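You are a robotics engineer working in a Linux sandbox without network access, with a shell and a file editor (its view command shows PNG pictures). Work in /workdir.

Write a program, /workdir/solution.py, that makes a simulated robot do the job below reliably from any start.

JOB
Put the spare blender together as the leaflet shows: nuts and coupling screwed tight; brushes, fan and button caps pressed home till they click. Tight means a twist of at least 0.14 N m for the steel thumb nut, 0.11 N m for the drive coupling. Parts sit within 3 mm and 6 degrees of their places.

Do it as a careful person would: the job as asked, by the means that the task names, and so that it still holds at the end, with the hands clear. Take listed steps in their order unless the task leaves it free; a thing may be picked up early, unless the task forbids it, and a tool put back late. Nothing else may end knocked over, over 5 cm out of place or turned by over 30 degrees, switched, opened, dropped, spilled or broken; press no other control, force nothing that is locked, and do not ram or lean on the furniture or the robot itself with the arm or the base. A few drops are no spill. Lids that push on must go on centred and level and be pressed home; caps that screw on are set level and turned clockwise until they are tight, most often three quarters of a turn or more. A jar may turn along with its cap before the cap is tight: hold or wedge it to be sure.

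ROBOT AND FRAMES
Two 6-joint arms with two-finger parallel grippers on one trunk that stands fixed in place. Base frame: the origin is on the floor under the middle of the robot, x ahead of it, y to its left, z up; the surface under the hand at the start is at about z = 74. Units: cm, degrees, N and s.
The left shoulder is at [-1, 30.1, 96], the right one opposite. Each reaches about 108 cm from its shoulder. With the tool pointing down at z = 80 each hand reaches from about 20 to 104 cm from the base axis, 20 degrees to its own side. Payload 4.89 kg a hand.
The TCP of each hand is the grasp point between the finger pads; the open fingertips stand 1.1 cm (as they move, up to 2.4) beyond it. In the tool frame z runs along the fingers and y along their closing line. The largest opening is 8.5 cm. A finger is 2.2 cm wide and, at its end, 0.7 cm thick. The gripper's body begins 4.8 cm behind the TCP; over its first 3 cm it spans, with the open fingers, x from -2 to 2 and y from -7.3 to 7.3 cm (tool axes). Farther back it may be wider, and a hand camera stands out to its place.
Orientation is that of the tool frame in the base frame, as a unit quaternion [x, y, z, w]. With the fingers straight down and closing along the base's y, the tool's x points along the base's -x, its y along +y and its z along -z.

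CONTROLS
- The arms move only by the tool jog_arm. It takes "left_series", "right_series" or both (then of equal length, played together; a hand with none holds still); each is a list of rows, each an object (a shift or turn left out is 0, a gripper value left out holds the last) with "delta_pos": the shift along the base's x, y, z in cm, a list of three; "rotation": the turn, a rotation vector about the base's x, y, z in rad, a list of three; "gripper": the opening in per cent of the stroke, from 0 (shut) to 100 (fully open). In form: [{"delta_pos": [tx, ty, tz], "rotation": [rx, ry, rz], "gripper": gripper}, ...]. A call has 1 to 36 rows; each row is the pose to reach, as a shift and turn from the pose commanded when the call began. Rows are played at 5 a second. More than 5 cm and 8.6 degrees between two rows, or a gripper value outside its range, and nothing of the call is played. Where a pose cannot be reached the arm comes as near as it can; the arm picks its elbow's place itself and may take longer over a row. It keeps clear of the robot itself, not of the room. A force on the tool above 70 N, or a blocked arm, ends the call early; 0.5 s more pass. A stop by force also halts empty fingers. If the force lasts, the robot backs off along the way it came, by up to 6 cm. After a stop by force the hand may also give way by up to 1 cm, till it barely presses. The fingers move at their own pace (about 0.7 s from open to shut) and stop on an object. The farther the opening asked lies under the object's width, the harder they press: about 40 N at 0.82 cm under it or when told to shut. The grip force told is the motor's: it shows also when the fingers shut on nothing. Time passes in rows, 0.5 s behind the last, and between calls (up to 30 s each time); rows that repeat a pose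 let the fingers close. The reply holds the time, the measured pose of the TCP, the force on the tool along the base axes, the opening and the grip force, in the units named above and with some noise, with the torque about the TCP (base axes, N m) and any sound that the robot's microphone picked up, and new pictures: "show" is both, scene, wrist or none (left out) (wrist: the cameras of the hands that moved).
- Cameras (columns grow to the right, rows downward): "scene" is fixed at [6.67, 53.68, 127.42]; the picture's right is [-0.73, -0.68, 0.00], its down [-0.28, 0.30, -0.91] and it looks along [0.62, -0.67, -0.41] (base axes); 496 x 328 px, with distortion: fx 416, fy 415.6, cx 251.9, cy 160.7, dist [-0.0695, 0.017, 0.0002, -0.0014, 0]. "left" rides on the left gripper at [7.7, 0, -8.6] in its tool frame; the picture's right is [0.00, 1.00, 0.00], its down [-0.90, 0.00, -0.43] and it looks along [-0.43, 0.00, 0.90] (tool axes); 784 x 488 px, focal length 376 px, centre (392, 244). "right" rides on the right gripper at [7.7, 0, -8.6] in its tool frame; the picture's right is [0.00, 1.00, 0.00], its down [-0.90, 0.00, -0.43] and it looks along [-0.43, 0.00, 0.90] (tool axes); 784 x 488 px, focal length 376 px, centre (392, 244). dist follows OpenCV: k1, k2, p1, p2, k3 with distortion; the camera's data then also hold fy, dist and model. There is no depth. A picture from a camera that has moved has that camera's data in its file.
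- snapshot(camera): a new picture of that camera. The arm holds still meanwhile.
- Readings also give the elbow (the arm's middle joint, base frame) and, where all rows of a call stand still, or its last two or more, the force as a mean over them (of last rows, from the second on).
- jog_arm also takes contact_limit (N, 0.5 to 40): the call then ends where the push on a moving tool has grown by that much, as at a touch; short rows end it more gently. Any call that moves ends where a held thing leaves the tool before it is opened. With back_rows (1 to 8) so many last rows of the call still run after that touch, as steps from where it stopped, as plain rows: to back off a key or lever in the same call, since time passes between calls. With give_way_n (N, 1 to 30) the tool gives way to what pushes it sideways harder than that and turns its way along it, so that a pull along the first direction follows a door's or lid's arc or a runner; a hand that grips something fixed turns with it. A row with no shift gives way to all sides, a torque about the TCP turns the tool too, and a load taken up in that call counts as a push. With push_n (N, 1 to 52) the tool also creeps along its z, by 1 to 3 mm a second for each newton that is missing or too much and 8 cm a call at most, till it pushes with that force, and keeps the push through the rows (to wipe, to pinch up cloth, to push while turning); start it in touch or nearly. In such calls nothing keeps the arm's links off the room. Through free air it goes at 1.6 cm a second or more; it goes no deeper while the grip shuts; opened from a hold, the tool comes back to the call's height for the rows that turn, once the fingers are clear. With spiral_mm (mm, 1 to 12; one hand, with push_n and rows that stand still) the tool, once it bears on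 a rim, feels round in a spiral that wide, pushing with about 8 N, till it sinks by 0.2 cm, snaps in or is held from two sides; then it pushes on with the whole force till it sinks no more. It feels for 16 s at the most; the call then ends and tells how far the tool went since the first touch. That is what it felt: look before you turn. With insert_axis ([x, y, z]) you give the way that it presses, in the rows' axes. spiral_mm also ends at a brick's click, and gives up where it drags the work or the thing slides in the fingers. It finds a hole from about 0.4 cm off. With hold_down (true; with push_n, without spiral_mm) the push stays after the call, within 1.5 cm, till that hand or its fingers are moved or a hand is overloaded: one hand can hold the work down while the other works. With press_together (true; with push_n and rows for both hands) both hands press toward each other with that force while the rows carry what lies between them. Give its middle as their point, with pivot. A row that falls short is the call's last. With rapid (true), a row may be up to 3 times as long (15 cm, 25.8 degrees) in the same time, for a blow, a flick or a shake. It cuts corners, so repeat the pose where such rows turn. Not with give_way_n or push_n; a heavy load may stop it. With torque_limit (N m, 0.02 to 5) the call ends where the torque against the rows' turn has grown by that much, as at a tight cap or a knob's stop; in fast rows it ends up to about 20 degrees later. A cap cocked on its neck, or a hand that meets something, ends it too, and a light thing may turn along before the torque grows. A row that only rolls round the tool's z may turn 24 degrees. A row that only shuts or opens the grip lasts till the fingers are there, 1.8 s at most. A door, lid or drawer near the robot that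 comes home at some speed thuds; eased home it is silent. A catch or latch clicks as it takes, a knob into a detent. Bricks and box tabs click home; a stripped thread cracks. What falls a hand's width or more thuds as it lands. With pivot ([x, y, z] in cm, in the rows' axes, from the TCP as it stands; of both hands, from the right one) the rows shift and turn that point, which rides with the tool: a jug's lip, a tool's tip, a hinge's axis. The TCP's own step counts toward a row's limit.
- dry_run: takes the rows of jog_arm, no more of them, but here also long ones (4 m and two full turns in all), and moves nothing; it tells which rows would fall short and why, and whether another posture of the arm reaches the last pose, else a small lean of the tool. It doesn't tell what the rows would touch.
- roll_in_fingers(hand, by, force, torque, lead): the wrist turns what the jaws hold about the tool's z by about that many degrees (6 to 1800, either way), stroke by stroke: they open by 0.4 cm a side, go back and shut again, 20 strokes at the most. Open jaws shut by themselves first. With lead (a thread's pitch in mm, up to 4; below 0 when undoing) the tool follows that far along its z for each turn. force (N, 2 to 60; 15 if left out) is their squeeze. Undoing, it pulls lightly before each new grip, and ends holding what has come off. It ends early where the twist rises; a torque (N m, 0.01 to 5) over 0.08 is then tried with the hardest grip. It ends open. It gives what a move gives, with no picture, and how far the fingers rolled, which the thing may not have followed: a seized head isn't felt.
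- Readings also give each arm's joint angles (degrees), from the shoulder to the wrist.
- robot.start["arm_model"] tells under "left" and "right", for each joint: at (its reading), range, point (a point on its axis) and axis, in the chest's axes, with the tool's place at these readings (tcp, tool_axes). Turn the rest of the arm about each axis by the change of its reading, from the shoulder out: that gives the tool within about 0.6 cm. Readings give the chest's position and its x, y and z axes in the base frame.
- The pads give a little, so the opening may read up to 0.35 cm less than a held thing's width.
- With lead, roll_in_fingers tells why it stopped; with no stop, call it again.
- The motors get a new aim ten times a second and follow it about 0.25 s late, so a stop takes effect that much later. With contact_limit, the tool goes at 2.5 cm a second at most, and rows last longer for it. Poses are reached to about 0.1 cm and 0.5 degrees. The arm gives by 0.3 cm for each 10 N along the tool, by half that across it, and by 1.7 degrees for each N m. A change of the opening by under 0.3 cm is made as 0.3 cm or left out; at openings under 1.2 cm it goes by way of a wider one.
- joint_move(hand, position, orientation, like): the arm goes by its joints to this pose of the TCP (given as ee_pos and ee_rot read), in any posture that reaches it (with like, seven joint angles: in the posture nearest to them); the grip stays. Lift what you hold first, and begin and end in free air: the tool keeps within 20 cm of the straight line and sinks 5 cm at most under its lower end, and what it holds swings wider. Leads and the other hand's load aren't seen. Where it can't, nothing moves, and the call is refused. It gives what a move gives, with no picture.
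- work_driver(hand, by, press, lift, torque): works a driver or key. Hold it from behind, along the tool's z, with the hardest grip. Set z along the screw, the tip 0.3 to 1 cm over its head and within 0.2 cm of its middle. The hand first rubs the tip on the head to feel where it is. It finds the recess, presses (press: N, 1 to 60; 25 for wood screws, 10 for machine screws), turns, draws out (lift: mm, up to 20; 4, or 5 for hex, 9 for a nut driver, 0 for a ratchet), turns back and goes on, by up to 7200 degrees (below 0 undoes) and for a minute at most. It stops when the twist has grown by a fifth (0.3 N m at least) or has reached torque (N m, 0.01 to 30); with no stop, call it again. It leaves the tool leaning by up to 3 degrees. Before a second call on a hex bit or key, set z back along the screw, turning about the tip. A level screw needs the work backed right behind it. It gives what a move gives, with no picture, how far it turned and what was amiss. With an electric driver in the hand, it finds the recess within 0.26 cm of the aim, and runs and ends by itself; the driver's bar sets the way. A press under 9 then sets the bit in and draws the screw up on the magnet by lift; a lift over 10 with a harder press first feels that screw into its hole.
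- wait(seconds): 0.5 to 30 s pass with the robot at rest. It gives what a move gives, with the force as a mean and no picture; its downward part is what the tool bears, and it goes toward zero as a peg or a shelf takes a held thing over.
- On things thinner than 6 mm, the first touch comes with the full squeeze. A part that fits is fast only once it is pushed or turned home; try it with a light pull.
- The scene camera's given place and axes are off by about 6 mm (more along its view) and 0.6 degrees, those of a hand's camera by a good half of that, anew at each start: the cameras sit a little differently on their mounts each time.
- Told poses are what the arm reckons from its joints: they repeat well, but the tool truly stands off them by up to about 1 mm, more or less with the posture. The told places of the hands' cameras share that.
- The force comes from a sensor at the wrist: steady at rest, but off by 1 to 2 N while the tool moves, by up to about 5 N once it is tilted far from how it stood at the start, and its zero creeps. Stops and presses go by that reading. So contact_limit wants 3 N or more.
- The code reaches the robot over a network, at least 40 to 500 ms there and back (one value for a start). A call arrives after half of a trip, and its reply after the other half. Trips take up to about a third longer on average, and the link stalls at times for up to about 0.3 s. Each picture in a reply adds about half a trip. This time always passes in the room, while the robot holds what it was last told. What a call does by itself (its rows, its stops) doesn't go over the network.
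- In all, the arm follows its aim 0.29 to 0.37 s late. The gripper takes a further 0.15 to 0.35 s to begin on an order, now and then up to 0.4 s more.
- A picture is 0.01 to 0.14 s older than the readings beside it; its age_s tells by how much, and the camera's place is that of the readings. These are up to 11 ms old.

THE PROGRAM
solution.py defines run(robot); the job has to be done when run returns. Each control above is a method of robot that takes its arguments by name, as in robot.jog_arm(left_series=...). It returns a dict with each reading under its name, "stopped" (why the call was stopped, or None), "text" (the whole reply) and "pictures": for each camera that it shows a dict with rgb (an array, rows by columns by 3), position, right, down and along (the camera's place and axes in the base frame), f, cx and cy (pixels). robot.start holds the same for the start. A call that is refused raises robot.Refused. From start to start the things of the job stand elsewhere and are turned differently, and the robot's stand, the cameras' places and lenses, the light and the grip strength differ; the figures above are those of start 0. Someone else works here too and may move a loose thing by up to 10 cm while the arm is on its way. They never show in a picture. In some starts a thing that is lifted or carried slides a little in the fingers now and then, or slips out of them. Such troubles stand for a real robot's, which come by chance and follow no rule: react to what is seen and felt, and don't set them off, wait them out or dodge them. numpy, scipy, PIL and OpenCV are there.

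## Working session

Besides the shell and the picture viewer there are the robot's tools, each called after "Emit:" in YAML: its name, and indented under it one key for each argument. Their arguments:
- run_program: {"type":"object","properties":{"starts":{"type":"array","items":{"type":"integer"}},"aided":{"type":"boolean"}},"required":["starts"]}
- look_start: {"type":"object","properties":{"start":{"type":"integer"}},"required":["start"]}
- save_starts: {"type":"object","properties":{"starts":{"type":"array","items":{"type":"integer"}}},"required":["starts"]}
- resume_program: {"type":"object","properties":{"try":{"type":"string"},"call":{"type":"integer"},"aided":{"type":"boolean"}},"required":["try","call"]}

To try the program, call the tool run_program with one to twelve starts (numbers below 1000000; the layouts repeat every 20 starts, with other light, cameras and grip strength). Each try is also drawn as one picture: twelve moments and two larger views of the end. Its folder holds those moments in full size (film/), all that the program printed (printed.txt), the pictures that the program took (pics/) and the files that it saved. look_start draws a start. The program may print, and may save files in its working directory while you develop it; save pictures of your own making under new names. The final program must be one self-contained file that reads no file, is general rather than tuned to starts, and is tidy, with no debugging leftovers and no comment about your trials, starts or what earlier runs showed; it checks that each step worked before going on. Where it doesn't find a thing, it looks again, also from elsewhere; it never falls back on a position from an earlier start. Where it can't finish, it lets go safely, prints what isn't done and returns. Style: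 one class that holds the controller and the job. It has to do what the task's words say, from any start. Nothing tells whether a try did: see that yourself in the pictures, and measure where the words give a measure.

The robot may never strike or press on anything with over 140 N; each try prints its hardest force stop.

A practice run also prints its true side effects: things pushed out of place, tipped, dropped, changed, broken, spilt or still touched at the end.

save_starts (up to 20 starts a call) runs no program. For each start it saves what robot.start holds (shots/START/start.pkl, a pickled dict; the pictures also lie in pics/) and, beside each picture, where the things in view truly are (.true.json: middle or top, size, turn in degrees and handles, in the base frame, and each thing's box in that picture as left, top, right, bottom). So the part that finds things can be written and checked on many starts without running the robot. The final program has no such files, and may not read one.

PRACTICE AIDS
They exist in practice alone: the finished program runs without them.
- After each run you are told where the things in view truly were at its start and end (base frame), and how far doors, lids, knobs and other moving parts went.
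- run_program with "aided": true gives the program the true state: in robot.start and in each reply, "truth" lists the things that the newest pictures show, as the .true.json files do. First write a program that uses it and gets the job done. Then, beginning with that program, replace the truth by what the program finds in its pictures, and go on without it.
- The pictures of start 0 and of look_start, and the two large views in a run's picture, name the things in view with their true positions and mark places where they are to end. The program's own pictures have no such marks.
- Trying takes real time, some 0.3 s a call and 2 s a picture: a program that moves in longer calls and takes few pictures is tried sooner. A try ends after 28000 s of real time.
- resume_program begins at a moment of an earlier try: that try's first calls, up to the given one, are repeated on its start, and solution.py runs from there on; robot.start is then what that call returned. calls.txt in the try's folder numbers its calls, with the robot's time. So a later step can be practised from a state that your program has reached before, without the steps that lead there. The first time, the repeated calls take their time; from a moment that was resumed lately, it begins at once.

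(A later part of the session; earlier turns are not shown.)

```bash
cd /workdir; cat dev/geo.py dev/see.py
```

```text
from functools import lru_cache
from itertools import product
from types import SimpleNamespace as Record

import cv2
import numpy as np
from numpy.linalg import inv as inverse, norm
from scipy.spatial import cKDTree
from scipy.spatial.transform import Rotation

TABLE = 74.0
PAIR = (-1, 1)
HANDS = ('right', 'left')
TOP, FOOT, SIDES = 1, 2, 4
ALL = TOP | FOOT | SIDES
MIX = np.array([[0.4, 0.9, 0.3], [0.45, -0.9, 0.5], [0.15, 0, -0.8]], np.float32)
UNMIX = inverse(MIX)

# Log brightness, red over green and green over blue, all against the table's wood; then their tolerances.
PAINTS = {
    'wood': (0.0, 0.0, 0.0, 0.7, 0.07, 0.09), 'orange': (-0.25, 0.44, 0.36, 0.5, 0.16, 0.22),
    'white': (0.45, -0.17, -0.26, 0.3, 0.08, 0.12), 'cream': (0.3, -0.14, -0.19, 0.45, 0.07, 0.1),
    'steel': (-0.05, -0.18, -0.32, 0.4, 0.08, 0.12), 'grey': (-0.6, -0.21, -0.36, 0.4, 0.08, 0.12),
    'black': (-1.1, -0.17, -0.32, 0.45, 0.1, 0.15), 'brass': (-0.4, 0.05, 0.65, 0.55, 0.12, 0.3),
    'lacquer': (-0.9, -0.8, 0.08, 0.6, 0.35, 0.25), 'navy': (-0.6, -0.4, -0.95, 0.6, 0.25, 0.35),
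    'green': (-0.35, -0.72, 0.3, 0.5, 0.25, 0.22), 'blue': (-0.4, -0.8, -0.8, 0.5, 0.3, 0.25),
    'yellow': (-0.05, -0.02, 0.85, 0.5, 0.12, 0.3), 'red': (-0.45, 0.85, -0.38, 0.5, 0.3, 0.22),
    'nylon': (-0.15, -0.18, -0.28, 0.55, 0.06, 0.08),
}


def frame(position=(0, 0, 0), turn=(0, 0, 0)):
    pose = np.eye(4)
    pose[:3, :3] = Rotation.from_rotvec(np.radians(turn)).as_matrix()
    pose[:3, 3] = position
    return pose


def spin(angle):
    return frame(turn=(0, 0, angle))


def pointing(position, yaw=0.0, lean=0.0):
    return frame(position, (0, 0, yaw)) @ frame(turn=(0, 180 + lean, 0))


def shifted(pose, shift):
    pose = pose.copy()
    pose[:3, 3] += shift
    return pose


def raised(pose, height):
    return shifted(pose, (0, 0, height))


def turned(pose, turn):
    return frame(pose[:3, 3], turn) @ shifted(pose, -pose[:3, 3])


def carry(pose, points):
    return np.asarray(points) @ pose[:3, :3].T + pose[:3, 3]


def turn_of(matrix):
    return np.degrees(Rotation.from_matrix(matrix[:3, :3]).as_rotvec())


def slab(x, y, half_x, half_y, corner, low, high, paint=None, edges=ALL, hole=False):
    return x, y, half_x, half_y, corner, low, high, edges, hole, list(PAINTS).index(paint) if paint else -1


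def disc(x, y, radius, low, high, paint=None, edges=ALL):
    return slab(x, y, radius, radius, radius, low, high, paint, edges)


def bore(x, y, radius, low, high, edges=TOP):
    return slab(x, y, radius, radius, radius, low, high, None, edges, True)


def distances(solids, points):
    points = points[..., None, :]
    gap_x = np.abs(points[..., 0] - solids[:, 0]) - solids[:, 2] + solids[:, 4]
    gap_y = np.abs(points[..., 1] - solids[:, 1]) - solids[:, 3] + solids[:, 4]
    flat = np.hypot(gap_x.clip(0), gap_y.clip(0)) + np.maximum(gap_x, gap_y).clip(None, 0) - solids[:, 4]
    tall = np.maximum(solids[:, 5] - points[..., 2], points[..., 2] - solids[:, 6]) - 0.1 * solids[:, 8]
    return np.hypot(flat.clip(0), tall.clip(0)) + np.maximum(flat, tall).clip(None, 0)


def distance(solids, points):
    each, holes = distances(solids, points), solids[:, 8] > 0
    nearest = each[..., ~holes].min(-1)
    return np.maximum(nearest, -each[..., holes].min(-1)) if holes.any() else nearest


def bounds(solids):
    middle = np.array([0, 0, (solids[:, 5].min() + solids[:, 6].max()) / 2])
    across = (norm(np.abs(solids[:, :2]) + solids[:, 2:4] - solids[:, 4:5], axis=1) + solids[:, 4]).max()
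    return middle, across, np.hypot(across, np.ptp(solids[:, 5:7]) / 2)


def cast(solids, pose, origins, ends, margin=0.0):
    """The way that each ray goes till it enters the solids; infinite where it misses them."""
    origins, ends = np.broadcast_arrays(carry(inverse(pose), origins), carry(inverse(pose), ends))
    lengths = norm(ends - origins, axis=1)
    ways = (ends - origins) / lengths[:, None]
    middle, _, size = bounds(solids)
    along = ((middle - origins) * ways).sum(1)
    live = np.flatnonzero((((middle - origins) ** 2).sum(1) - along ** 2 < size ** 2) & (along > -size))
    gone, limit = np.maximum(along - size, 0.07), np.minimum(along + size, lengths - margin)
    hits = np.full(len(origins), np.inf)
    while len(live):
        gap = distance(solids, origins[live] + ways[live] * gone[live, None])
        hits[live[gap < -0.02]] = gone[live[gap < -0.02]]
        gone[live] += np.maximum(gap, 0.05 + 0.02 * np.minimum(gone[live], 3))
        live = live[(gap >= -0.02) & (gone[live] < limit[live])]
    return hits


def rim(half_x, half_y, corner, step):
    pieces = []
    for quarter in range(4):
        a, b = (half_y, half_x) if quarter % 2 else (half_x, half_y)
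        count = int(round(2 * (b - corner) / step))
        along = ((np.arange(count) + 0.5) / max(count, 1) * 2 - 1) * (b - corner)
        line = np.array([a + 1j * along, np.full(count, 1j)])
        count = max(int(round(np.pi / 2 * corner / step)), 3 * (corner == a))
        arc = np.exp(0.5j * np.pi * (np.arange(count) + 0.5) / max(count, 1))
        bend = np.array([complex(a - corner, b - corner) + corner * arc, 1j * arc])
        pieces.append(np.hstack([line, bend]) * 1j ** quarter)
    return np.hstack(pieces)


def outline(solids, eye, step):
    """Points on the edges that may show from the eye, and the edges' directions."""
    rows = [np.zeros((0, 6))]
    for x, y, half_x, half_y, corner, low, high, edges, _, _ in solids[solids[:, 7] > 0]:
        at, way = rim(half_x, half_y, corner, step)
        for flag, z in ((TOP, high), (FOOT, low)):
            if int(edges) & flag:
                rows.append(np.c_[x + at.real, y + at.imag, np.full(len(at), z), way.real, way.imag, 0 * at.real])
        toward = complex(eye[0] - x, eye[1] - y)
        if int(edges) & SIDES and corner == half_x == half_y and abs(toward) > corner:
            sides = [corner * np.exp(1j * (np.angle(toward) + j * np.arccos(corner / abs(toward)))) for j in PAIR]
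        elif int(edges) & SIDES and corner == 0:
            sides = [complex(i * half_x, j * half_y) for i, j in product(PAIR, PAIR)]
        else:
            sides = []
        for side in sides:
            heights = np.arange(low + step / 2, high, step)
            rows.append(np.outer(heights, (0, 0, 1, 0, 0, 0)) + (x + side.real, y + side.imag, 0, 0, 0, 1))
    rows = np.vstack(rows)
    return rows[:, :3], rows[:, 3:]


def patches(solids, pose, eye, count=16):
    """Points of the painted surfaces that face the eye, and the numbers of their paints."""
    middle, _, size = bounds(solids)
    middle = carry(pose, middle)
    across = np.linalg.svd((middle - eye)[None])[2][1:]
    line = np.linspace(-size, size, count)
    ends = 2 * (middle + np.array(list(product(line, line))) @ across) - eye
    hits = cast(solids, pose, eye[None], ends)
    ways = (ends - eye)[np.isfinite(hits)]
    points = eye + ways * (hits[np.isfinite(hits)] / norm(ways, axis=1))[:, None]
    filled = solids[solids[:, 8] == 0]
    paints = filled[distances(filled, carry(inverse(pose), points)).argmin(1), 9].astype(int)
    return points[paints >= 0], paints[paints >= 0]


STUDS = [(2.2 + 2.7 * i, 2.7 * j) for i in PAIR for j in PAIR]
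RODS = [(-2.6, 5.5 * j) for j in PAIR]
BUTTONS = {'green': (-5.87, 4.8), 'blue': (-5.87, 1.6), 'yellow': (-5.87, -1.6), 'red': (-5.87, -4.8)}
SHAPES = {name: np.array(solids, float) for name, solids in {
    'plate': [slab(0, 0, 8.3, 7, 1.45, 0, 1.53, 'grey', TOP), disc(-5.7, -4.5, 1.07, 1.53, 2.75, 'black'),
              bore(-5.7, -4.5, 0.85, 1.63, 2.75, 0), slab(-5.5, 1.6, 0.67, 3.47, 0.1, 1.53, 2.96, 'black')]
             + [disc(x, y, 0.25, 1.53, 4.15, None, 0) for x, y in STUDS]
             + [disc(x, y, 0.26, 1.53, 11.1, None, SIDES) for x, y in RODS]
             + [disc(x, y, 0.3, 11.1, 12.88, None, SIDES) for x, y in RODS]
             + [disc(x, y, 0.19, 12.8, 13.0, None, TOP) for x, y in RODS],
    'block': [slab(0, 0, 1.4, 4.18, 0.3, 0, 1.93, 'grey', TOP)] + [bore(0, 2.4 * j, 0.33, 0.2, 1.93) for j in PAIR],
    'holder': [slab(0, 0, 2.0, 3.98, 0.4, 0, 1.5, 'grey', TOP)],
    'mount': [disc(0, 0, 0.79, 0, 1.38, 'orange'), bore(0, 0, 0.32, 0, 1.38, TOP | FOOT)],
    'motor': [slab(0, 0, 3.48, 4.19, 0.55, 0, 0.4, 'grey', TOP), disc(0, 0, 2.2, 0.4, 5.1, 'steel', TOP),
              disc(0, 0, 2.56, 1.4, 4.1), disc(0, 0, 1.89, 5.1, 5.5, 'steel', TOP),
              disc(0, 0, 0.39, 5.5, 10.25, None, TOP | SIDES)]
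             + [bore(2.7 * i, 2.7 * j, 0.36, 0, 0.4) for i in PAIR for j in PAIR]
             + [disc(0, 3.35 * j, 0.75, 0.4, 3.78, 'black') for j in PAIR]
             + [bore(0, 3.35 * j, 0.33, 2, 3.78) for j in PAIR],
    'brush': [disc(0, 0, 0.31, 0.1, 1.5, 'black', FOOT | SIDES), disc(0, 0, 0.68, 1.5, 2.88, 'brass')],
    'fan': [disc(0, 0, 2.7, 0, 0.15, 'nylon', TOP), disc(0, 0, 2.4, 0.15, 1.2, 'nylon', 0),
            disc(0, 0, 0.8, 0, 1.35, 'nylon', TOP), bore(0, 0, 0.41, 0, 1.35)],
    'capacitor': [disc(0, 0, 0.79, 0, 3.0, 'navy', FOOT | SIDES), disc(0, 0, 0.77, 3.0, 3.17, 'steel', TOP)],
    'board': [slab(0, 0, 0.1, 3, 0, 0, 5.5, 'lacquer'), slab(-0.6, 1.58, 0.5, 0.8, 0, 2.0, 3.2, 'black'),
              slab(-0.2, -1.22, 0.1, 0.87, 0, 2.2, 2.9, 'black', 0)],
    'housing': [slab(0, 0, 8.3, 7, 1.45, 0, 9.2, 'cream'), slab(0, 0, 7.92, 6.62, 1.07, 0, 9.2, None, TOP | FOOT, True)],
    'deck': [slab(0, 0, 8.3, 7, 1.45, 0, 0.55, 'grey', TOP), disc(2.2, 0, 4.4, 0.55, 2.15, 'grey', TOP),
             bore(2.2, 0, 4.0, 0.65, 2.15), bore(2.2, 0, 0.55, 0, 0.55)]
            + [bore(x, y, 0.34, 0, 0.55) for x, y in RODS]
            + [disc(x, y, 0.87, 0.45, 0.6, None, TOP) for x, y in BUTTONS.values()]
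            + [disc(x, y, 0.28, 0.55, 1.3, None, 0) for x, y in BUTTONS.values()],
    'nut': [disc(0, 0, 0.57, 0, 0.6, 'steel', FOOT | SIDES), disc(0, 0, 1.03, 0.6, 1.98, 'steel'),
            bore(0, 0, 0.3, 0, 1.98, TOP | FOOT)],
    'seal': [disc(0, 0, 1.3, 0, 0.88, 'white'), bore(0, 0, 0.42, 0, 0.88, TOP | FOOT)],
    'coupling': [disc(0, 0, 1.49, 0, 1.37, 'black')],
    **{colour: [disc(0, 0, 1.02, 0, 1.18, colour), bore(0, 0, 0.33, 0, 0.7, FOOT)] for colour in BUTTONS},
    'shaft': [disc(0, 0, 0.25, -0.1, 0, None, TOP), disc(0, 0, 0.41, -1.0, -0.3, None, TOP)],
    'rod': [disc(0, 0, 0.18, -0.1, 0, None, TOP), disc(0, 0, 0.33, -1.3, -0.15, None, TOP | SIDES)],
}.items()}


def reach_of_tips(width):
    return 2.43 - 0.0235 * (width - 1) ** 2


def finger_solids(width):
    tip, swing = reach_of_tips(width), np.arccos((width / 2 - 0.57) / 5.75) - 1.0
    knuckle = np.array([3.06 + 3.17 * np.cos(swing), 3.17 * np.sin(swing) - 8.35])
    link = np.linspace((width / 2 + 2.55, tip - 5.1), knuckle, 4)
    solids = []
    for j in PAIR:
        solids += [slab(0, j * (width / 2 + 0.37), 1.12, 0.37, 0, tip - 3.9, tip + 0.03),
                   slab(0, j * (width / 2 + 1.0), 0.85, 0.35, 0, tip - 3.9, tip - 0.6),
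                   slab(0, j * (width / 2 + 1.7), 1.6, 1.65, 0, tip - 6.0, tip - 3.8),
                   slab(0, j * (width / 4 + 1.2), 2.0, 0.9 + width / 4 * 0.5, 0, -8.0, tip - 4.0)]
        for (near, low), (far, high) in zip(link, link[1:]):
            solids.append(slab(0, j * (max(near, far) - 0.6), 1.6, 1.4, 0, high - 0.8, low))
    return np.array(solids, float)


def hand_solids(width):
    return np.vstack([finger_solids(width), slab(0, 0, 2, 4.5, 0, -8, -4.8), slab(0, 0, 3.1, 4.3, 1, -10, -7.8),
                      disc(0, 0, 4, -20, -10), slab(-4.3, 0, 1.3, 1.8, 0, -12, -8.2), slab(6.6, 0, 3.5, 1.6, 0, -12, -8.1)])


@lru_cache(None)
def skin(kind):
    points = []
    for x, y, half_x, half_y, corner, low, high, *_ in SHAPES[kind]:
        at = rim(half_x, half_y, corner, 0.3 + 0.025 * half_x)[0] + complex(x, y)
        points += [np.c_[at.real, at.imag, np.full(len(at), z)] for z in np.linspace(high, low, int(high - low) + 2)]
    return np.vstack(points)


def corners(solids):
    signs = np.array(list(product(PAIR, PAIR, PAIR)))
    middles, halves = np.c_[solids[:, :2], solids[:, 5:7].mean(1)], np.c_[solids[:, 2:4], np.ptp(solids[:, 5:7], axis=1) / 2]
    return middles[:, None] + halves[:, None] * signs


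def posture(hand, pose):
    """The arm's posture for a pose of its tool, with balls that cover its links; None if out of reach."""
    mirror = np.array([1, 1 if hand == 'right' else -1, 1.0])
    base, up = np.array([6, -42, 96.0]), np.array([0, 0, 1.0])
    tool_x, tool_z = pose[:3, 0] * mirror, pose[:3, 2] * mirror
    wrist = pose[:3, 3] * mirror - base - 24.2 * tool_z
    if norm(wrist[:2]) < 25:
        return None
    swing = np.arctan2(wrist[1], wrist[0]) - np.arcsin(13.4 / norm(wrist[:2]))
    out, side = np.array([np.cos(swing), np.sin(swing), 0]), np.array([-np.sin(swing), np.cos(swing), 0])
    pitch = np.arctan2(-tool_z @ out, -tool_z[2])
    link = out * np.cos(pitch) - up * np.sin(pitch)
    end = wrist - 10 * link - 12.7 * side
    bend = ((end @ out) ** 2 + end[2] ** 2 - 42.5 ** 2 - 39.2 ** 2) / (2 * 42.5 * 39.2)
    if abs(bend) >= 1:
        return None
    bend = np.arccos(bend)
    lift = np.arctan2(end @ out, end[2]) - np.arctan2(39.2 * np.sin(bend), 42.5 + 39.2 * np.cos(bend))
    roll = np.arctan2(-tool_x @ np.cross(tool_z, link), -tool_x @ link)
    elbow = 42.5 * (out * np.sin(lift) + up * np.cos(lift)) + 0.7 * side
    balls = [(elbow + side, 6.0), ((elbow + 2 * end) / 3, 4.2), (end - 1.8 * side, 4.3), (end + 6 * side, 4.3),
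             (wrist - 11.8 * link, 4.3), (wrist - 5 * link, 4.3), (wrist - 1.8 * tool_z, 4.3), (wrist + 5 * tool_z, 4.0)]
    return Record(bend=np.degrees(bend), roll=np.degrees(roll), skew=np.degrees(np.arcsin(tool_z @ side)),
                  balls=np.array([[*((centre + base) * mirror), radius] for centre, radius in balls]))


def sample(image, pixels):
    flat = pixels.reshape(-1, 2).astype(np.float32)
    flat = np.vstack([flat, np.zeros((-len(flat) % 1024 or 1024, 2), np.float32)]).reshape(-1, 1024, 2)
    values = cv2.remap(image, flat, None, cv2.INTER_LINEAR)
    return values.reshape(-1, *image.shape[2:])[:pixels.size // 2].reshape(*pixels.shape[:-1], *image.shape[2:])


def edge_field(mixed):
    """Per pixel the doubled angle of the gradient, as a vector that nears length 1 on a clear edge."""
    dx, dy = (cv2.Sobel(mixed, cv2.CV_32F, *order) / 8 for order in ((1, 0), (0, 1)))
    xx, xy, yy = (cv2.transform(a * b, np.ones((1, 3), np.float32)) for a, b in ((dx, dx), (dx, dy), (dy, dy)))
    return np.dstack([xx - yy, 2 * xy]) / (xx + yy + (0.03 * (mixed[..., 0] + 25)) ** 2)[..., None]


def shade_of(mixed):
    """Log brightness, red over green and green over blue."""
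    return np.log((mixed @ UNMIX).clip(0) + 8) @ np.array([[1 / 3, 1, 0], [1 / 3, -1, 1], [1 / 3, 0, -1]], np.float32)


def likeness(shades, paints):
    table = np.array(list(PAINTS.values()), np.float32)[paints]
    return np.exp(-0.5 * (((shades - table[..., :3]) / table[..., 3:]) ** 2).sum(-1))


def stance(kind, tilt):
    """The pose of a thing that rests at the origin, tipped over by 0, 90 or 180 degrees."""
< truncated lines 303-374 >
...step('fan', 'motor', (0, 0, 5.5), 4.85, click=True, guide='shaft'),
    step('capacitor', 'plate', (-5.7, -4.5, 1.6), 1.15),
    step('board', 'plate', (-5.5, 1.6, 1.7), 1.25),
    step('housing', 'plate', (0, 0, 1.6), 11.6),
    step('deck', 'plate', (0, 0, 10.73), 2.6),
    *(step('nut', 'deck', (x, y, 0.65), 1.42, twist=0.14, guide='rod') for x, y in RODS),
    step('seal', 'deck', (2.2, 0, 0.58), 2.04, tight=True, guide='shaft'),
    step('coupling', 'deck', (2.2, 0, 1.48), 1.14, twist=0.11, guide='shaft'),
    *(step(colour, 'deck', (x, y, 0.75), 0.6, click=True) for colour, (x, y) in BUTTONS.items()),
]
BULKY = ('motor', 'housing', 'deck')
STANDS = {'brush': 'block', 'board': 'holder'}
LEANS = (0, -15, 15, -30, 30, -45, 45)
AREA = (28, -75), (112, 40)
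CELL = 0.25
LEVELS = np.array([0.2, 0.7, 1.3, 2.0, 3.2, 5.3, 9.2])


@lru_cache(None)
def template(kind, tilt):
    """Edge points with their directions, and surface points with their paints, as seen from above."""
    solids, pose = SHAPES[kind], stance(kind, tilt)
    eye, size = np.array([0.01, 0.0, 500.0]), bounds(solids)[1]
    points, ways = outline(solids, carry(inverse(pose), eye), 0.2 + 0.07 * size)
    points, ways = carry(pose, points), ways @ pose[:3, :3].T
    keep = (np.abs(ways[:, 2]) < 0.7) & np.isinf(cast(solids, pose, points, eye[None]))
    spots, paints = patches(solids, pose, eye, 40)
    some = np.random.default_rng(0).permutation(len(spots))[:40]
    return points[keep], np.arctan2(ways[keep, 1], ways[keep, 0]), spots[some], paints[some]


class Job:
    def __init__(self, robot):
        self.robot = robot
        self.state = dict(robot.start)
        self.mount_error = {hand: np.eye(4) for hand in HANDS}
        self.wood = {}
        self.things = []
        self.decoys = []
        self.plate = None
        self.load = None
        self.clicked = False
        self.wall = self.front = self.leaflet = self.middle = self.border = self.vacant = None

    # ---- pictures ----

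    def view_of(self, picture, hand, tool, width):
        told = frame(picture['position'])
        told[:3, :3] = Rotation.from_matrix(np.c_[picture['right'], picture['down'], picture['along']]).as_matrix()
        mixed = cv2.GaussianBlur(picture['rgb'].astype(np.float32), (0, 0), 0.7) @ MIX
        view = Record(hand=hand, told=told, focal=picture['f'], centre=np.array([picture['cx'], picture['cy']]) - 0.5,
                      mixed=mixed, edges=edge_field(mixed), clear=np.full(mixed.shape[:2], 255, np.uint8), held=[])
        for pixels in self.project(view, carry(tool, corners(finger_solids(width)))):
            cv2.fillConvexPoly(view.clear, cv2.convexHull(pixels.clip(-5000, 5000).astype(np.int32)), 0)
        view.clear = cv2.erode(view.clear, np.ones((9, 9), np.uint8), borderValue=0)
        return view

    def camera(self, view):
        return view.told @ self.mount_error[view.hand]

    def project(self, view, points):
        local = carry(inverse(self.camera(view)), points)
        return local[..., :2] / np.maximum(local[..., 2:], 1e-3) * view.focal + view.centre

    def unhidden(self, view, points, bodies):
        seen = sample(view.clear, self.project(view, points)) > 127
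        for solids, pose in [*bodies, *view.held]:
            seen[seen] = np.isinf(cast(solids, pose, points[seen], self.camera(view)[None, :3, 3], 2))
        return seen

    def contour(self, view, bodies, screens=(), spacing=4.0):
        eye = self.camera(view)[:3, 3]
        points, ways = [], []
        for solids, pose in bodies:
            at, way = outline(solids, carry(inverse(pose), eye), spacing * norm(eye - pose[:3, 3]) / view.focal)
            points.append(carry(pose, at))
            ways.append(way @ pose[:3, :3].T)
        points, ways = np.vstack(points), np.vstack(ways)
        keep = norm(np.cross(points - eye, ways), axis=1) > 0.3 * norm(points - eye, axis=1)
        keep[keep] = self.unhidden(view, points[keep], [*bodies, *screens])
        return points[keep], ways[keep]

    def normals(self, view, points, ways):
        pixels = self.project(view, points)
        along = self.project(view, points + 0.01 * ways) - pixels
        return pixels, along[..., ::-1] * (-1, 1) / (norm(along, axis=-1, keepdims=True) + 1e-12)

    def edge_match(self, view, points, ways, field):
        pixels, normal = self.normals(view, points, ways)
        field = sample(field, pixels)
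        return field[..., 0] * (normal[..., 0] ** 2 - normal[..., 1] ** 2) + field[..., 1] * 2 * normal.prod(-1)

    def paint_match(self, views, solids, pose, screens=()):
        found = []
        for view in views:
            points, paints = patches(solids, pose, self.camera(view)[:3, 3])
            seen = self.unhidden(view, points, screens)
            shades = shade_of(sample(view.mixed, self.project(view, points[seen]))) - self.wood[view.hand]
            found.append(likeness(shades, paints[seen]))
        found = np.hstack(found)
        return found.sum() / (len(found) + 1)

    def overlap(self, views, kind, pose, screens):
        """How well the shape of a thing covers what is not bare table around it."""
        middle, _, size = bounds(SHAPES[kind])
        line = np.linspace(-size - 0.8, size + 0.8, 26)
        grid = np.array([cell for cell in product(line, line) if norm(cell) < size + 0.8])
        common = either = 0
        for view in views:
            eye = self.camera(view)[:3, 3]
            points = carry(pose, middle) + grid @ np.linalg.svd((carry(pose, middle) - eye)[None])[2][1:]
            points = points[self.unhidden(view, points, ())]
            for solids, place in screens:
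                if norm(place[:2, 3] - pose[:2, 3]) < 25:
                    points = points[np.isinf(cast(solids, place, eye[None], 2 * points - eye))]
            shades = shade_of(sample(view.mixed, self.project(view, points))) - self.wood[view.hand]
            foreign = np.clip(norm(shades[:, 1:] / (0.07, 0.09), axis=1) - 1.5, 0, 1)
            inside = np.isfinite(cast(SHAPES[kind], pose, eye[None], 2 * points - eye))
            common, either = common + (foreign * inside).sum(), either + np.maximum(foreign, inside).sum()
        return (common + 7) / (either + 10)

    @staticmethod
    def nearest_edges(view, pixels, normal, span):
        steps = np.arange(-span - 1.5, span + 1.6, 0.5)
        line = pixels[:, None] + normal[:, None] * steps[:, None]
        across = normal[:, None, ::-1] * (-1, 1)
        profile = sum(sample(view.mixed, line + k * across) for k in (-1, 0, 1)) / 3
        slope = norm(profile[:, 2:] - profile[:, :-2], axis=2)
        strength = slope[:, 1:-1] / (profile[:, 2:-2, 0] + 25)
        peaks = (slope[:, 1:-1] >= slope[:, :-2]) & (slope[:, 1:-1] > slope[:, 2:])
        merit = np.sqrt(strength) * peaks * np.exp(-(steps[2:-2] / span) ** 2)
        index, best = np.arange(len(pixels)), merit.argmax(1)
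        before, here, after = (slope[index, best + k] for k in range(3))
        offset = steps[2 + best] + 0.25 * np.clip((before - after) / np.minimum(before - 2 * here + after, -1e-6), -1, 1)
        return offset, np.clip((strength[index, best] - 0.015) / 0.08, 0, 1) * peaks[index, best]

    def fit(self, views, bodies, pose, doubt, screens=(), spans=(5, 3, 2, 1.5), axes=np.eye(3), calibrate=False):
        """Lays the edges of bodies, given relative to the pose, on those of the views.

        The doubt tells how far the pose may be off along and about the axes."""
        stiffness = 1 / np.r_[doubt, [0.4] * 6 if calibrate else []] ** 2
        total = np.zeros(len(stiffness))
        for number, span in enumerate(spans):
            if number in (0, 2):
                placed = [(solids, pose @ offset) for solids, offset in bodies]
                contours = [self.contour(view, placed, screens) for view in views]
                contours = [(carry(inverse(pose), points), ways @ pose[:3, :3]) for points, ways in contours]
            rows, offsets, weights = [], [], []
            for view, (points, ways) in zip(views, contours):
                points, camera = carry(pose, points), self.camera(view)
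                pixels, normal = self.normals(view, points, ways @ pose[:3, :3].T)
                offset, weight = self.nearest_edges(view, pixels, normal, span)
                local = carry(inverse(camera), points)
                pull = np.c_[normal, -(normal * local[:, :2]).sum(1) / local[:, 2]] * view.focal / local[:, 2:]
                world = pull @ camera[:3, :3].T
                row = [world @ axes, np.radians(np.cross(points - pose[:3, 3], world)) @ axes]
                rows.append(np.hstack(row + [-pull, -np.radians(np.cross(local, pull))] * calibrate))
                offsets.append(offset)
                weights.append(weight / max(1.0, np.sqrt(len(weight) / 20)))
            rows, offsets, weights = np.vstack(rows), np.hstack(offsets), np.hstack(weights)
            step = np.zeros(len(total))
            for scale in np.geomspace(span, max(0.5, span / 5), 6):
                robust = 2 * weights / (1 + ((rows @ step - offsets) / scale) ** 2)
                information = rows.T * robust @ rows + np.diag(stiffness)
                step = np.linalg.solve(information, rows.T @ (robust * offsets) - stiffness * total)
            total += step
            pose = shifted(turned(pose, axes @ step[3:6]), axes @ step[:3])
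            if calibrate:
                self.mount_error[views[0].hand] = self.mount_error[views[0].hand] @ frame(step[6:9], step[9:])
        matches = np.hstack([self.edge_match(view, carry(pose, points), ways @ pose[:3, :3].T, view.edges)
                             for view, (points, ways) in zip(views, contours)])
        return Record(pose=pose, match=matches.sum() / (len(matches) + 3), count=len(matches), change=total,
                      spread=np.sqrt(np.diag(inverse(information))))

    def sweep(self, view, bodies, pose, radius, yaws=(0,), screens=()):
        """The pose on a level grid around the given one whose edges match best."""
        step = max(2.0 * norm(self.camera(view)[:3, 3] - pose[:3, 3]) / view.focal, radius / 12)
        line = np.arange(-int(radius / step), int(radius / step) + 1) * step
        shifts = np.array(list(product(line, line, [0])))
        field = cv2.GaussianBlur(view.edges, (0, 0), 1.5)
        best = -9, pose
        for yaw in yaws:
            trial = turned(pose, (0, 0, yaw))
            points, ways = self.contour(view, [(solids, trial @ offset) for solids, offset in bodies], screens, 6)
            scores = self.edge_match(view, points + shifts[:, None], ways, field).sum(1) / (len(points) + 3)
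            if scores.max() > best[0]:
                best = scores.max(), shifted(trial, shifts[scores.argmax()])
        return best[1]

    def chart(self, views, low, high, floor=TABLE):
        """Top views of the area between two corners, one for each level over the floor: mean edges and shades."""
        shape = tuple(np.ceil((np.array(high) - low) / CELL).astype(int))
        x, y = np.array(low, float)[:, None, None] + CELL * np.indices(shape)
        chart = Record(low=np.array(low, float), shape=shape, x=x, y=y, floor=floor, edges=[], shades=[], maps={},
                       bare=np.zeros(shape))
        for level in LEVELS:
            total = np.zeros((*shape, 6), np.float32)
            plane = np.array([[0, CELL / 2, low[0] - CELL / 4], [CELL / 2, 0, low[1] - CELL / 4], [0, 0, floor + level], [0, 0, 1]])
            for view in views:
                lens = np.array([[view.focal, 0, view.centre[0]], [0, view.focal, view.centre[1]], [0, 0, 1]])
                mixed, clear = (cv2.warpPerspective(image, lens @ inverse(self.camera(view))[:3] @ plane, (2 * shape[1], 2 * shape[0]),
                                                    flags=cv2.INTER_LINEAR | cv2.WARP_INVERSE_MAP)
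                                for image in (view.mixed, view.clear))
                edges, mixed, clear = (cv2.resize(image, shape[::-1], interpolation=cv2.INTER_AREA)
                                       for image in (edge_field(mixed), mixed, clear))
                shade, eye = shade_of(mixed) - self.wood[view.hand], self.camera(view)[:2, 3]
                weight = (clear > 252) / (1 + ((x - eye[0]) ** 2 + (y - eye[1]) ** 2) / 20 ** 2) ** 2
                total += np.dstack([edges, shade, np.ones(shape, np.float32)]) * weight[..., None].astype(np.float32)
                if level == LEVELS[0]:
                    chart.bare = np.maximum(chart.bare, likeness(shade, 0) * (clear > 252))
            total /= total[..., 5:] + 1e-3
            chart.edges.append(cv2.GaussianBlur(total[..., :2], (0, 0), 0.6))
            chart.shades.append(total[..., 2:5])
        return chart

    @staticmethod
    def evidence(chart, level, feature):
        """A chart's map of edges in one of eight directions, or of a paint (features from 8 on), with a border."""
        if (level, feature) not in chart.maps:
            angle = 2 * np.pi * feature / 8
            found = (likeness(chart.shades[level], feature - 8) if feature >= 8
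                     else chart.edges[level] @ np.array([np.cos(angle), -np.sin(angle)], np.float32))
            chart.maps[level, feature] = np.pad(found, 48)
        return chart.maps[level, feature]

    def spot(self, chart, kind, tilt, count, allowed=True):
        """The likeliest poses of a thing on a chart, each with its score."""
        points, angles, spots, paints = template(kind, tilt)
        period = 360 if tilt == 90 else KINDS[kind].period
        yaws = np.arange(0, period, min(15, 45 / bounds(SHAPES[kind])[1] + 0.4)) if period else [0]
        places = np.vstack([points, spots])
        levels = np.abs(places[:, 2:] - LEVELS).argmin(1)
        rows, columns = chart.shape
        best, turns = np.zeros(chart.shape, np.float32), np.zeros(chart.shape)
        for yaw in yaws:
            cells = np.round(carry(spin(yaw), places)[:, :2] / CELL).astype(int) + 48
            features = np.r_[np.round((angles + np.radians(yaw)) * 8 / np.pi).astype(int) % 8, paints + 8]
            sums = np.zeros((2, rows, columns), np.float32)
            for (row, column), level, feature in zip(cells, levels, features):
                sums[int(feature >= 8)] += self.evidence(chart, level, feature)[row:row + rows, column:column + columns]
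            score = np.sqrt(sums[0].clip(0) * sums[1] / (len(points) * len(spots))) * allowed
            turns[score > best] = yaw
            np.maximum(best, score, best)
        found = []
        for _ in range(count):
            cell = np.unravel_index(best.argmax(), best.shape)
            found.append((best[cell], frame((chart.x[cell], chart.y[cell], chart.floor), (0, 0, turns[cell])) @ stance(kind, tilt)))
            best[np.hypot(chart.x - chart.x[cell], chart.y - chart.y[cell]) < 1.2 * bounds(SHAPES[kind])[1] + 0.7] = 0
        return found
```

```bash
cd /workdir; sed -n 292,336p dev/geo.py; sed -n 1,40p dev/see.py
```

```text
    """Log brightness, red over green and green over blue."""
    return np.log((mixed @ UNMIX).clip(0) + 8) @ np.array([[1 / 3, 1, 0], [1 / 3, -1, 1], [1 / 3, 0, -1]], np.float32)


def likeness(shades, paints):
    table = np.array(list(PAINTS.values()), np.float32)[paints]
    return np.exp(-0.5 * (((shades - table[..., :3]) / table[..., 3:]) ** 2).sum(-1))


def stance(kind, tilt):
    """The pose of a thing that rests at the origin, tipped over by 0, 90 or 180 degrees."""
    if kind == 'board':
        return frame((0, 0, 0.2), (0, -3.5, 0))
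    middle, across, _ = bounds(SHAPES[kind])
    return frame((0, 0, across if tilt == 90 else middle[2]), (0, tilt, 0)) @ frame(-middle)


def pinch(point, yaw, lean, width):
    """The tool pose that brings the lowest corners of pads, this far apart, down to the point."""
    aside = np.clip(lean / 45, -1, 1) * 1.1
    pose = pointing(point, yaw, lean) @ frame((aside, 0, -reach_of_tips(width)))
    return raised(pose, (1.1 - abs(aside)) * np.sin(np.radians(abs(lean))))


def between(start, goal, step, detour=0):
    """Tool poses on the way from one to the other, with lean and yaw changing evenly."""
    def split(pose):
        axis = np.cross((0, 0, -1), pose[:3, 2])
        lean = axis / (norm(axis) + 1e-9) * np.degrees(np.arctan2(norm(axis), -pose[2, 2]))
        level = frame(turn=-lean) @ pose
        return np.r_[pose[:3, 3], lean, np.degrees(np.arctan2(-level[1, 0], -level[0, 0]))]
    a, b = split(start), split(goal)
    b[6] = a[6] + (b[6] - a[6] + 180) % 360 - 180 + 360 * detour
    count = int(max(norm(b[:3] - a[:3]) / step, (norm(b[3:6] - a[3:6]) + abs(b[6] - a[6])) / 8)) + 1
    return [frame(c[:3], c[3:6]) @ pointing((0, 0, 0), c[6]) for c in np.linspace(a, b, count + 1)[1:]]


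def route(hand, start, goal, step=4.0):
    """The way between two tool poses on which the wrist stays within half a turn of its middle."""
    for detour in (0, 1, -1):
        path = between(start, goal, step, detour)
        rolls = [arm.roll for arm in (posture(hand, pose) for pose in [start] + path) if arm]
        if np.abs(np.diff(rolls)).max(initial=0) < 90:
            return path
    return between(start, goal, step)


def part(count=1, period=0, width=0.0, low=0.0, holds=((0, 0, None),), squeeze=1.0, tilts=(0,), offsets=(0,)):
    """Number, the turn after which it looks the same (0: any), and where and how hard the fingers take it."""
    return Record(count=count, period=period, width=width, low=low, holds=holds, squeeze=squeeze, tilts=tilts, offsets=offsets)


KINDS = {
    'deck': part(1, 360, 0.55, 0.8, [(2.2 + 4.15 * np.cos(np.radians(a)), 4.15 * np.sin(np.radians(a)), a + 90)
                                     for a in range(105, 256, 15)]),
    'plate': part(1, 360),
    'housing': part(1, 180, 0.38, 6.7, [(8.11 * j, y, 90) for j in PAIR for y in (-3, 0, 3)]
                    + [(x, 6.81 * j, 0) for j in PAIR for x in (-4, -2, 0, 2, 4)]),
    'motor': part(1, 180, 5.1, 3.9, [(0, 0, yaw) for yaw in range(30, 151, 15)]),
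    'block': part(1, 180),
    'board': part(1, 360, 0.2, 3.6, [(0, 0, 90)]),
    'holder': part(1, 180),
    'fan': part(width=5.4, low=0.15),
    'coupling': part(width=2.98, low=0.25, tilts=(0, 90, 180)),
    'seal': part(width=2.6, low=0.15, squeeze=0.8),
    **{colour: part(width=2.04, low=0.25, tilts=(0, 90, 180)) for colour in BUTTONS},
    'mount': part(4, width=1.58, low=0.4, squeeze=0.5, tilts=(0, 90)),
    'nut': part(2, width=2.08, low=0.6, tilts=(0, 90, 180)),
    'capacitor': part(width=1.58, low=1.7, squeeze=0.6, tilts=(0, 90, 180)),
    'brush': part(2, width=1.36, low=2.0, tilts=(90, 180), offsets=(0, -0.45, 0.45)),
}


def step(kind, host, at, entry, short=0.0, tight=False, click=False, twist=0.0, guide=None):
    """A part's seat on its host, its way from the first touch to there, how it is made fast and what it goes onto."""
    return Record(kind=kind, host=host, seat=frame(at), entry=entry, short=short, tight=tight or click, click=click, twist=twist, guide=guide)


STEPS = [
    *(step('mount', 'plate', (x, y, 1.53), 2.62, short=0.8) for x, y in STUDS),
    step('motor', 'plate', (2.2, 0, 2.98), 1.2),
    *(step('brush', 'motor', (0, 3.35 * j, 2.26), 1.4, click=True) for j in PAIR),
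    step('fan', 'motor', (0, 0, 5.5), 4.85, click=True, guide='shaft'),
    step('capacitor', 'plate', (-5.7, -4.5, 1.6), 1.15),
    step('board', 'plate', (-5.5, 1.6, 1.7), 1.25),
```

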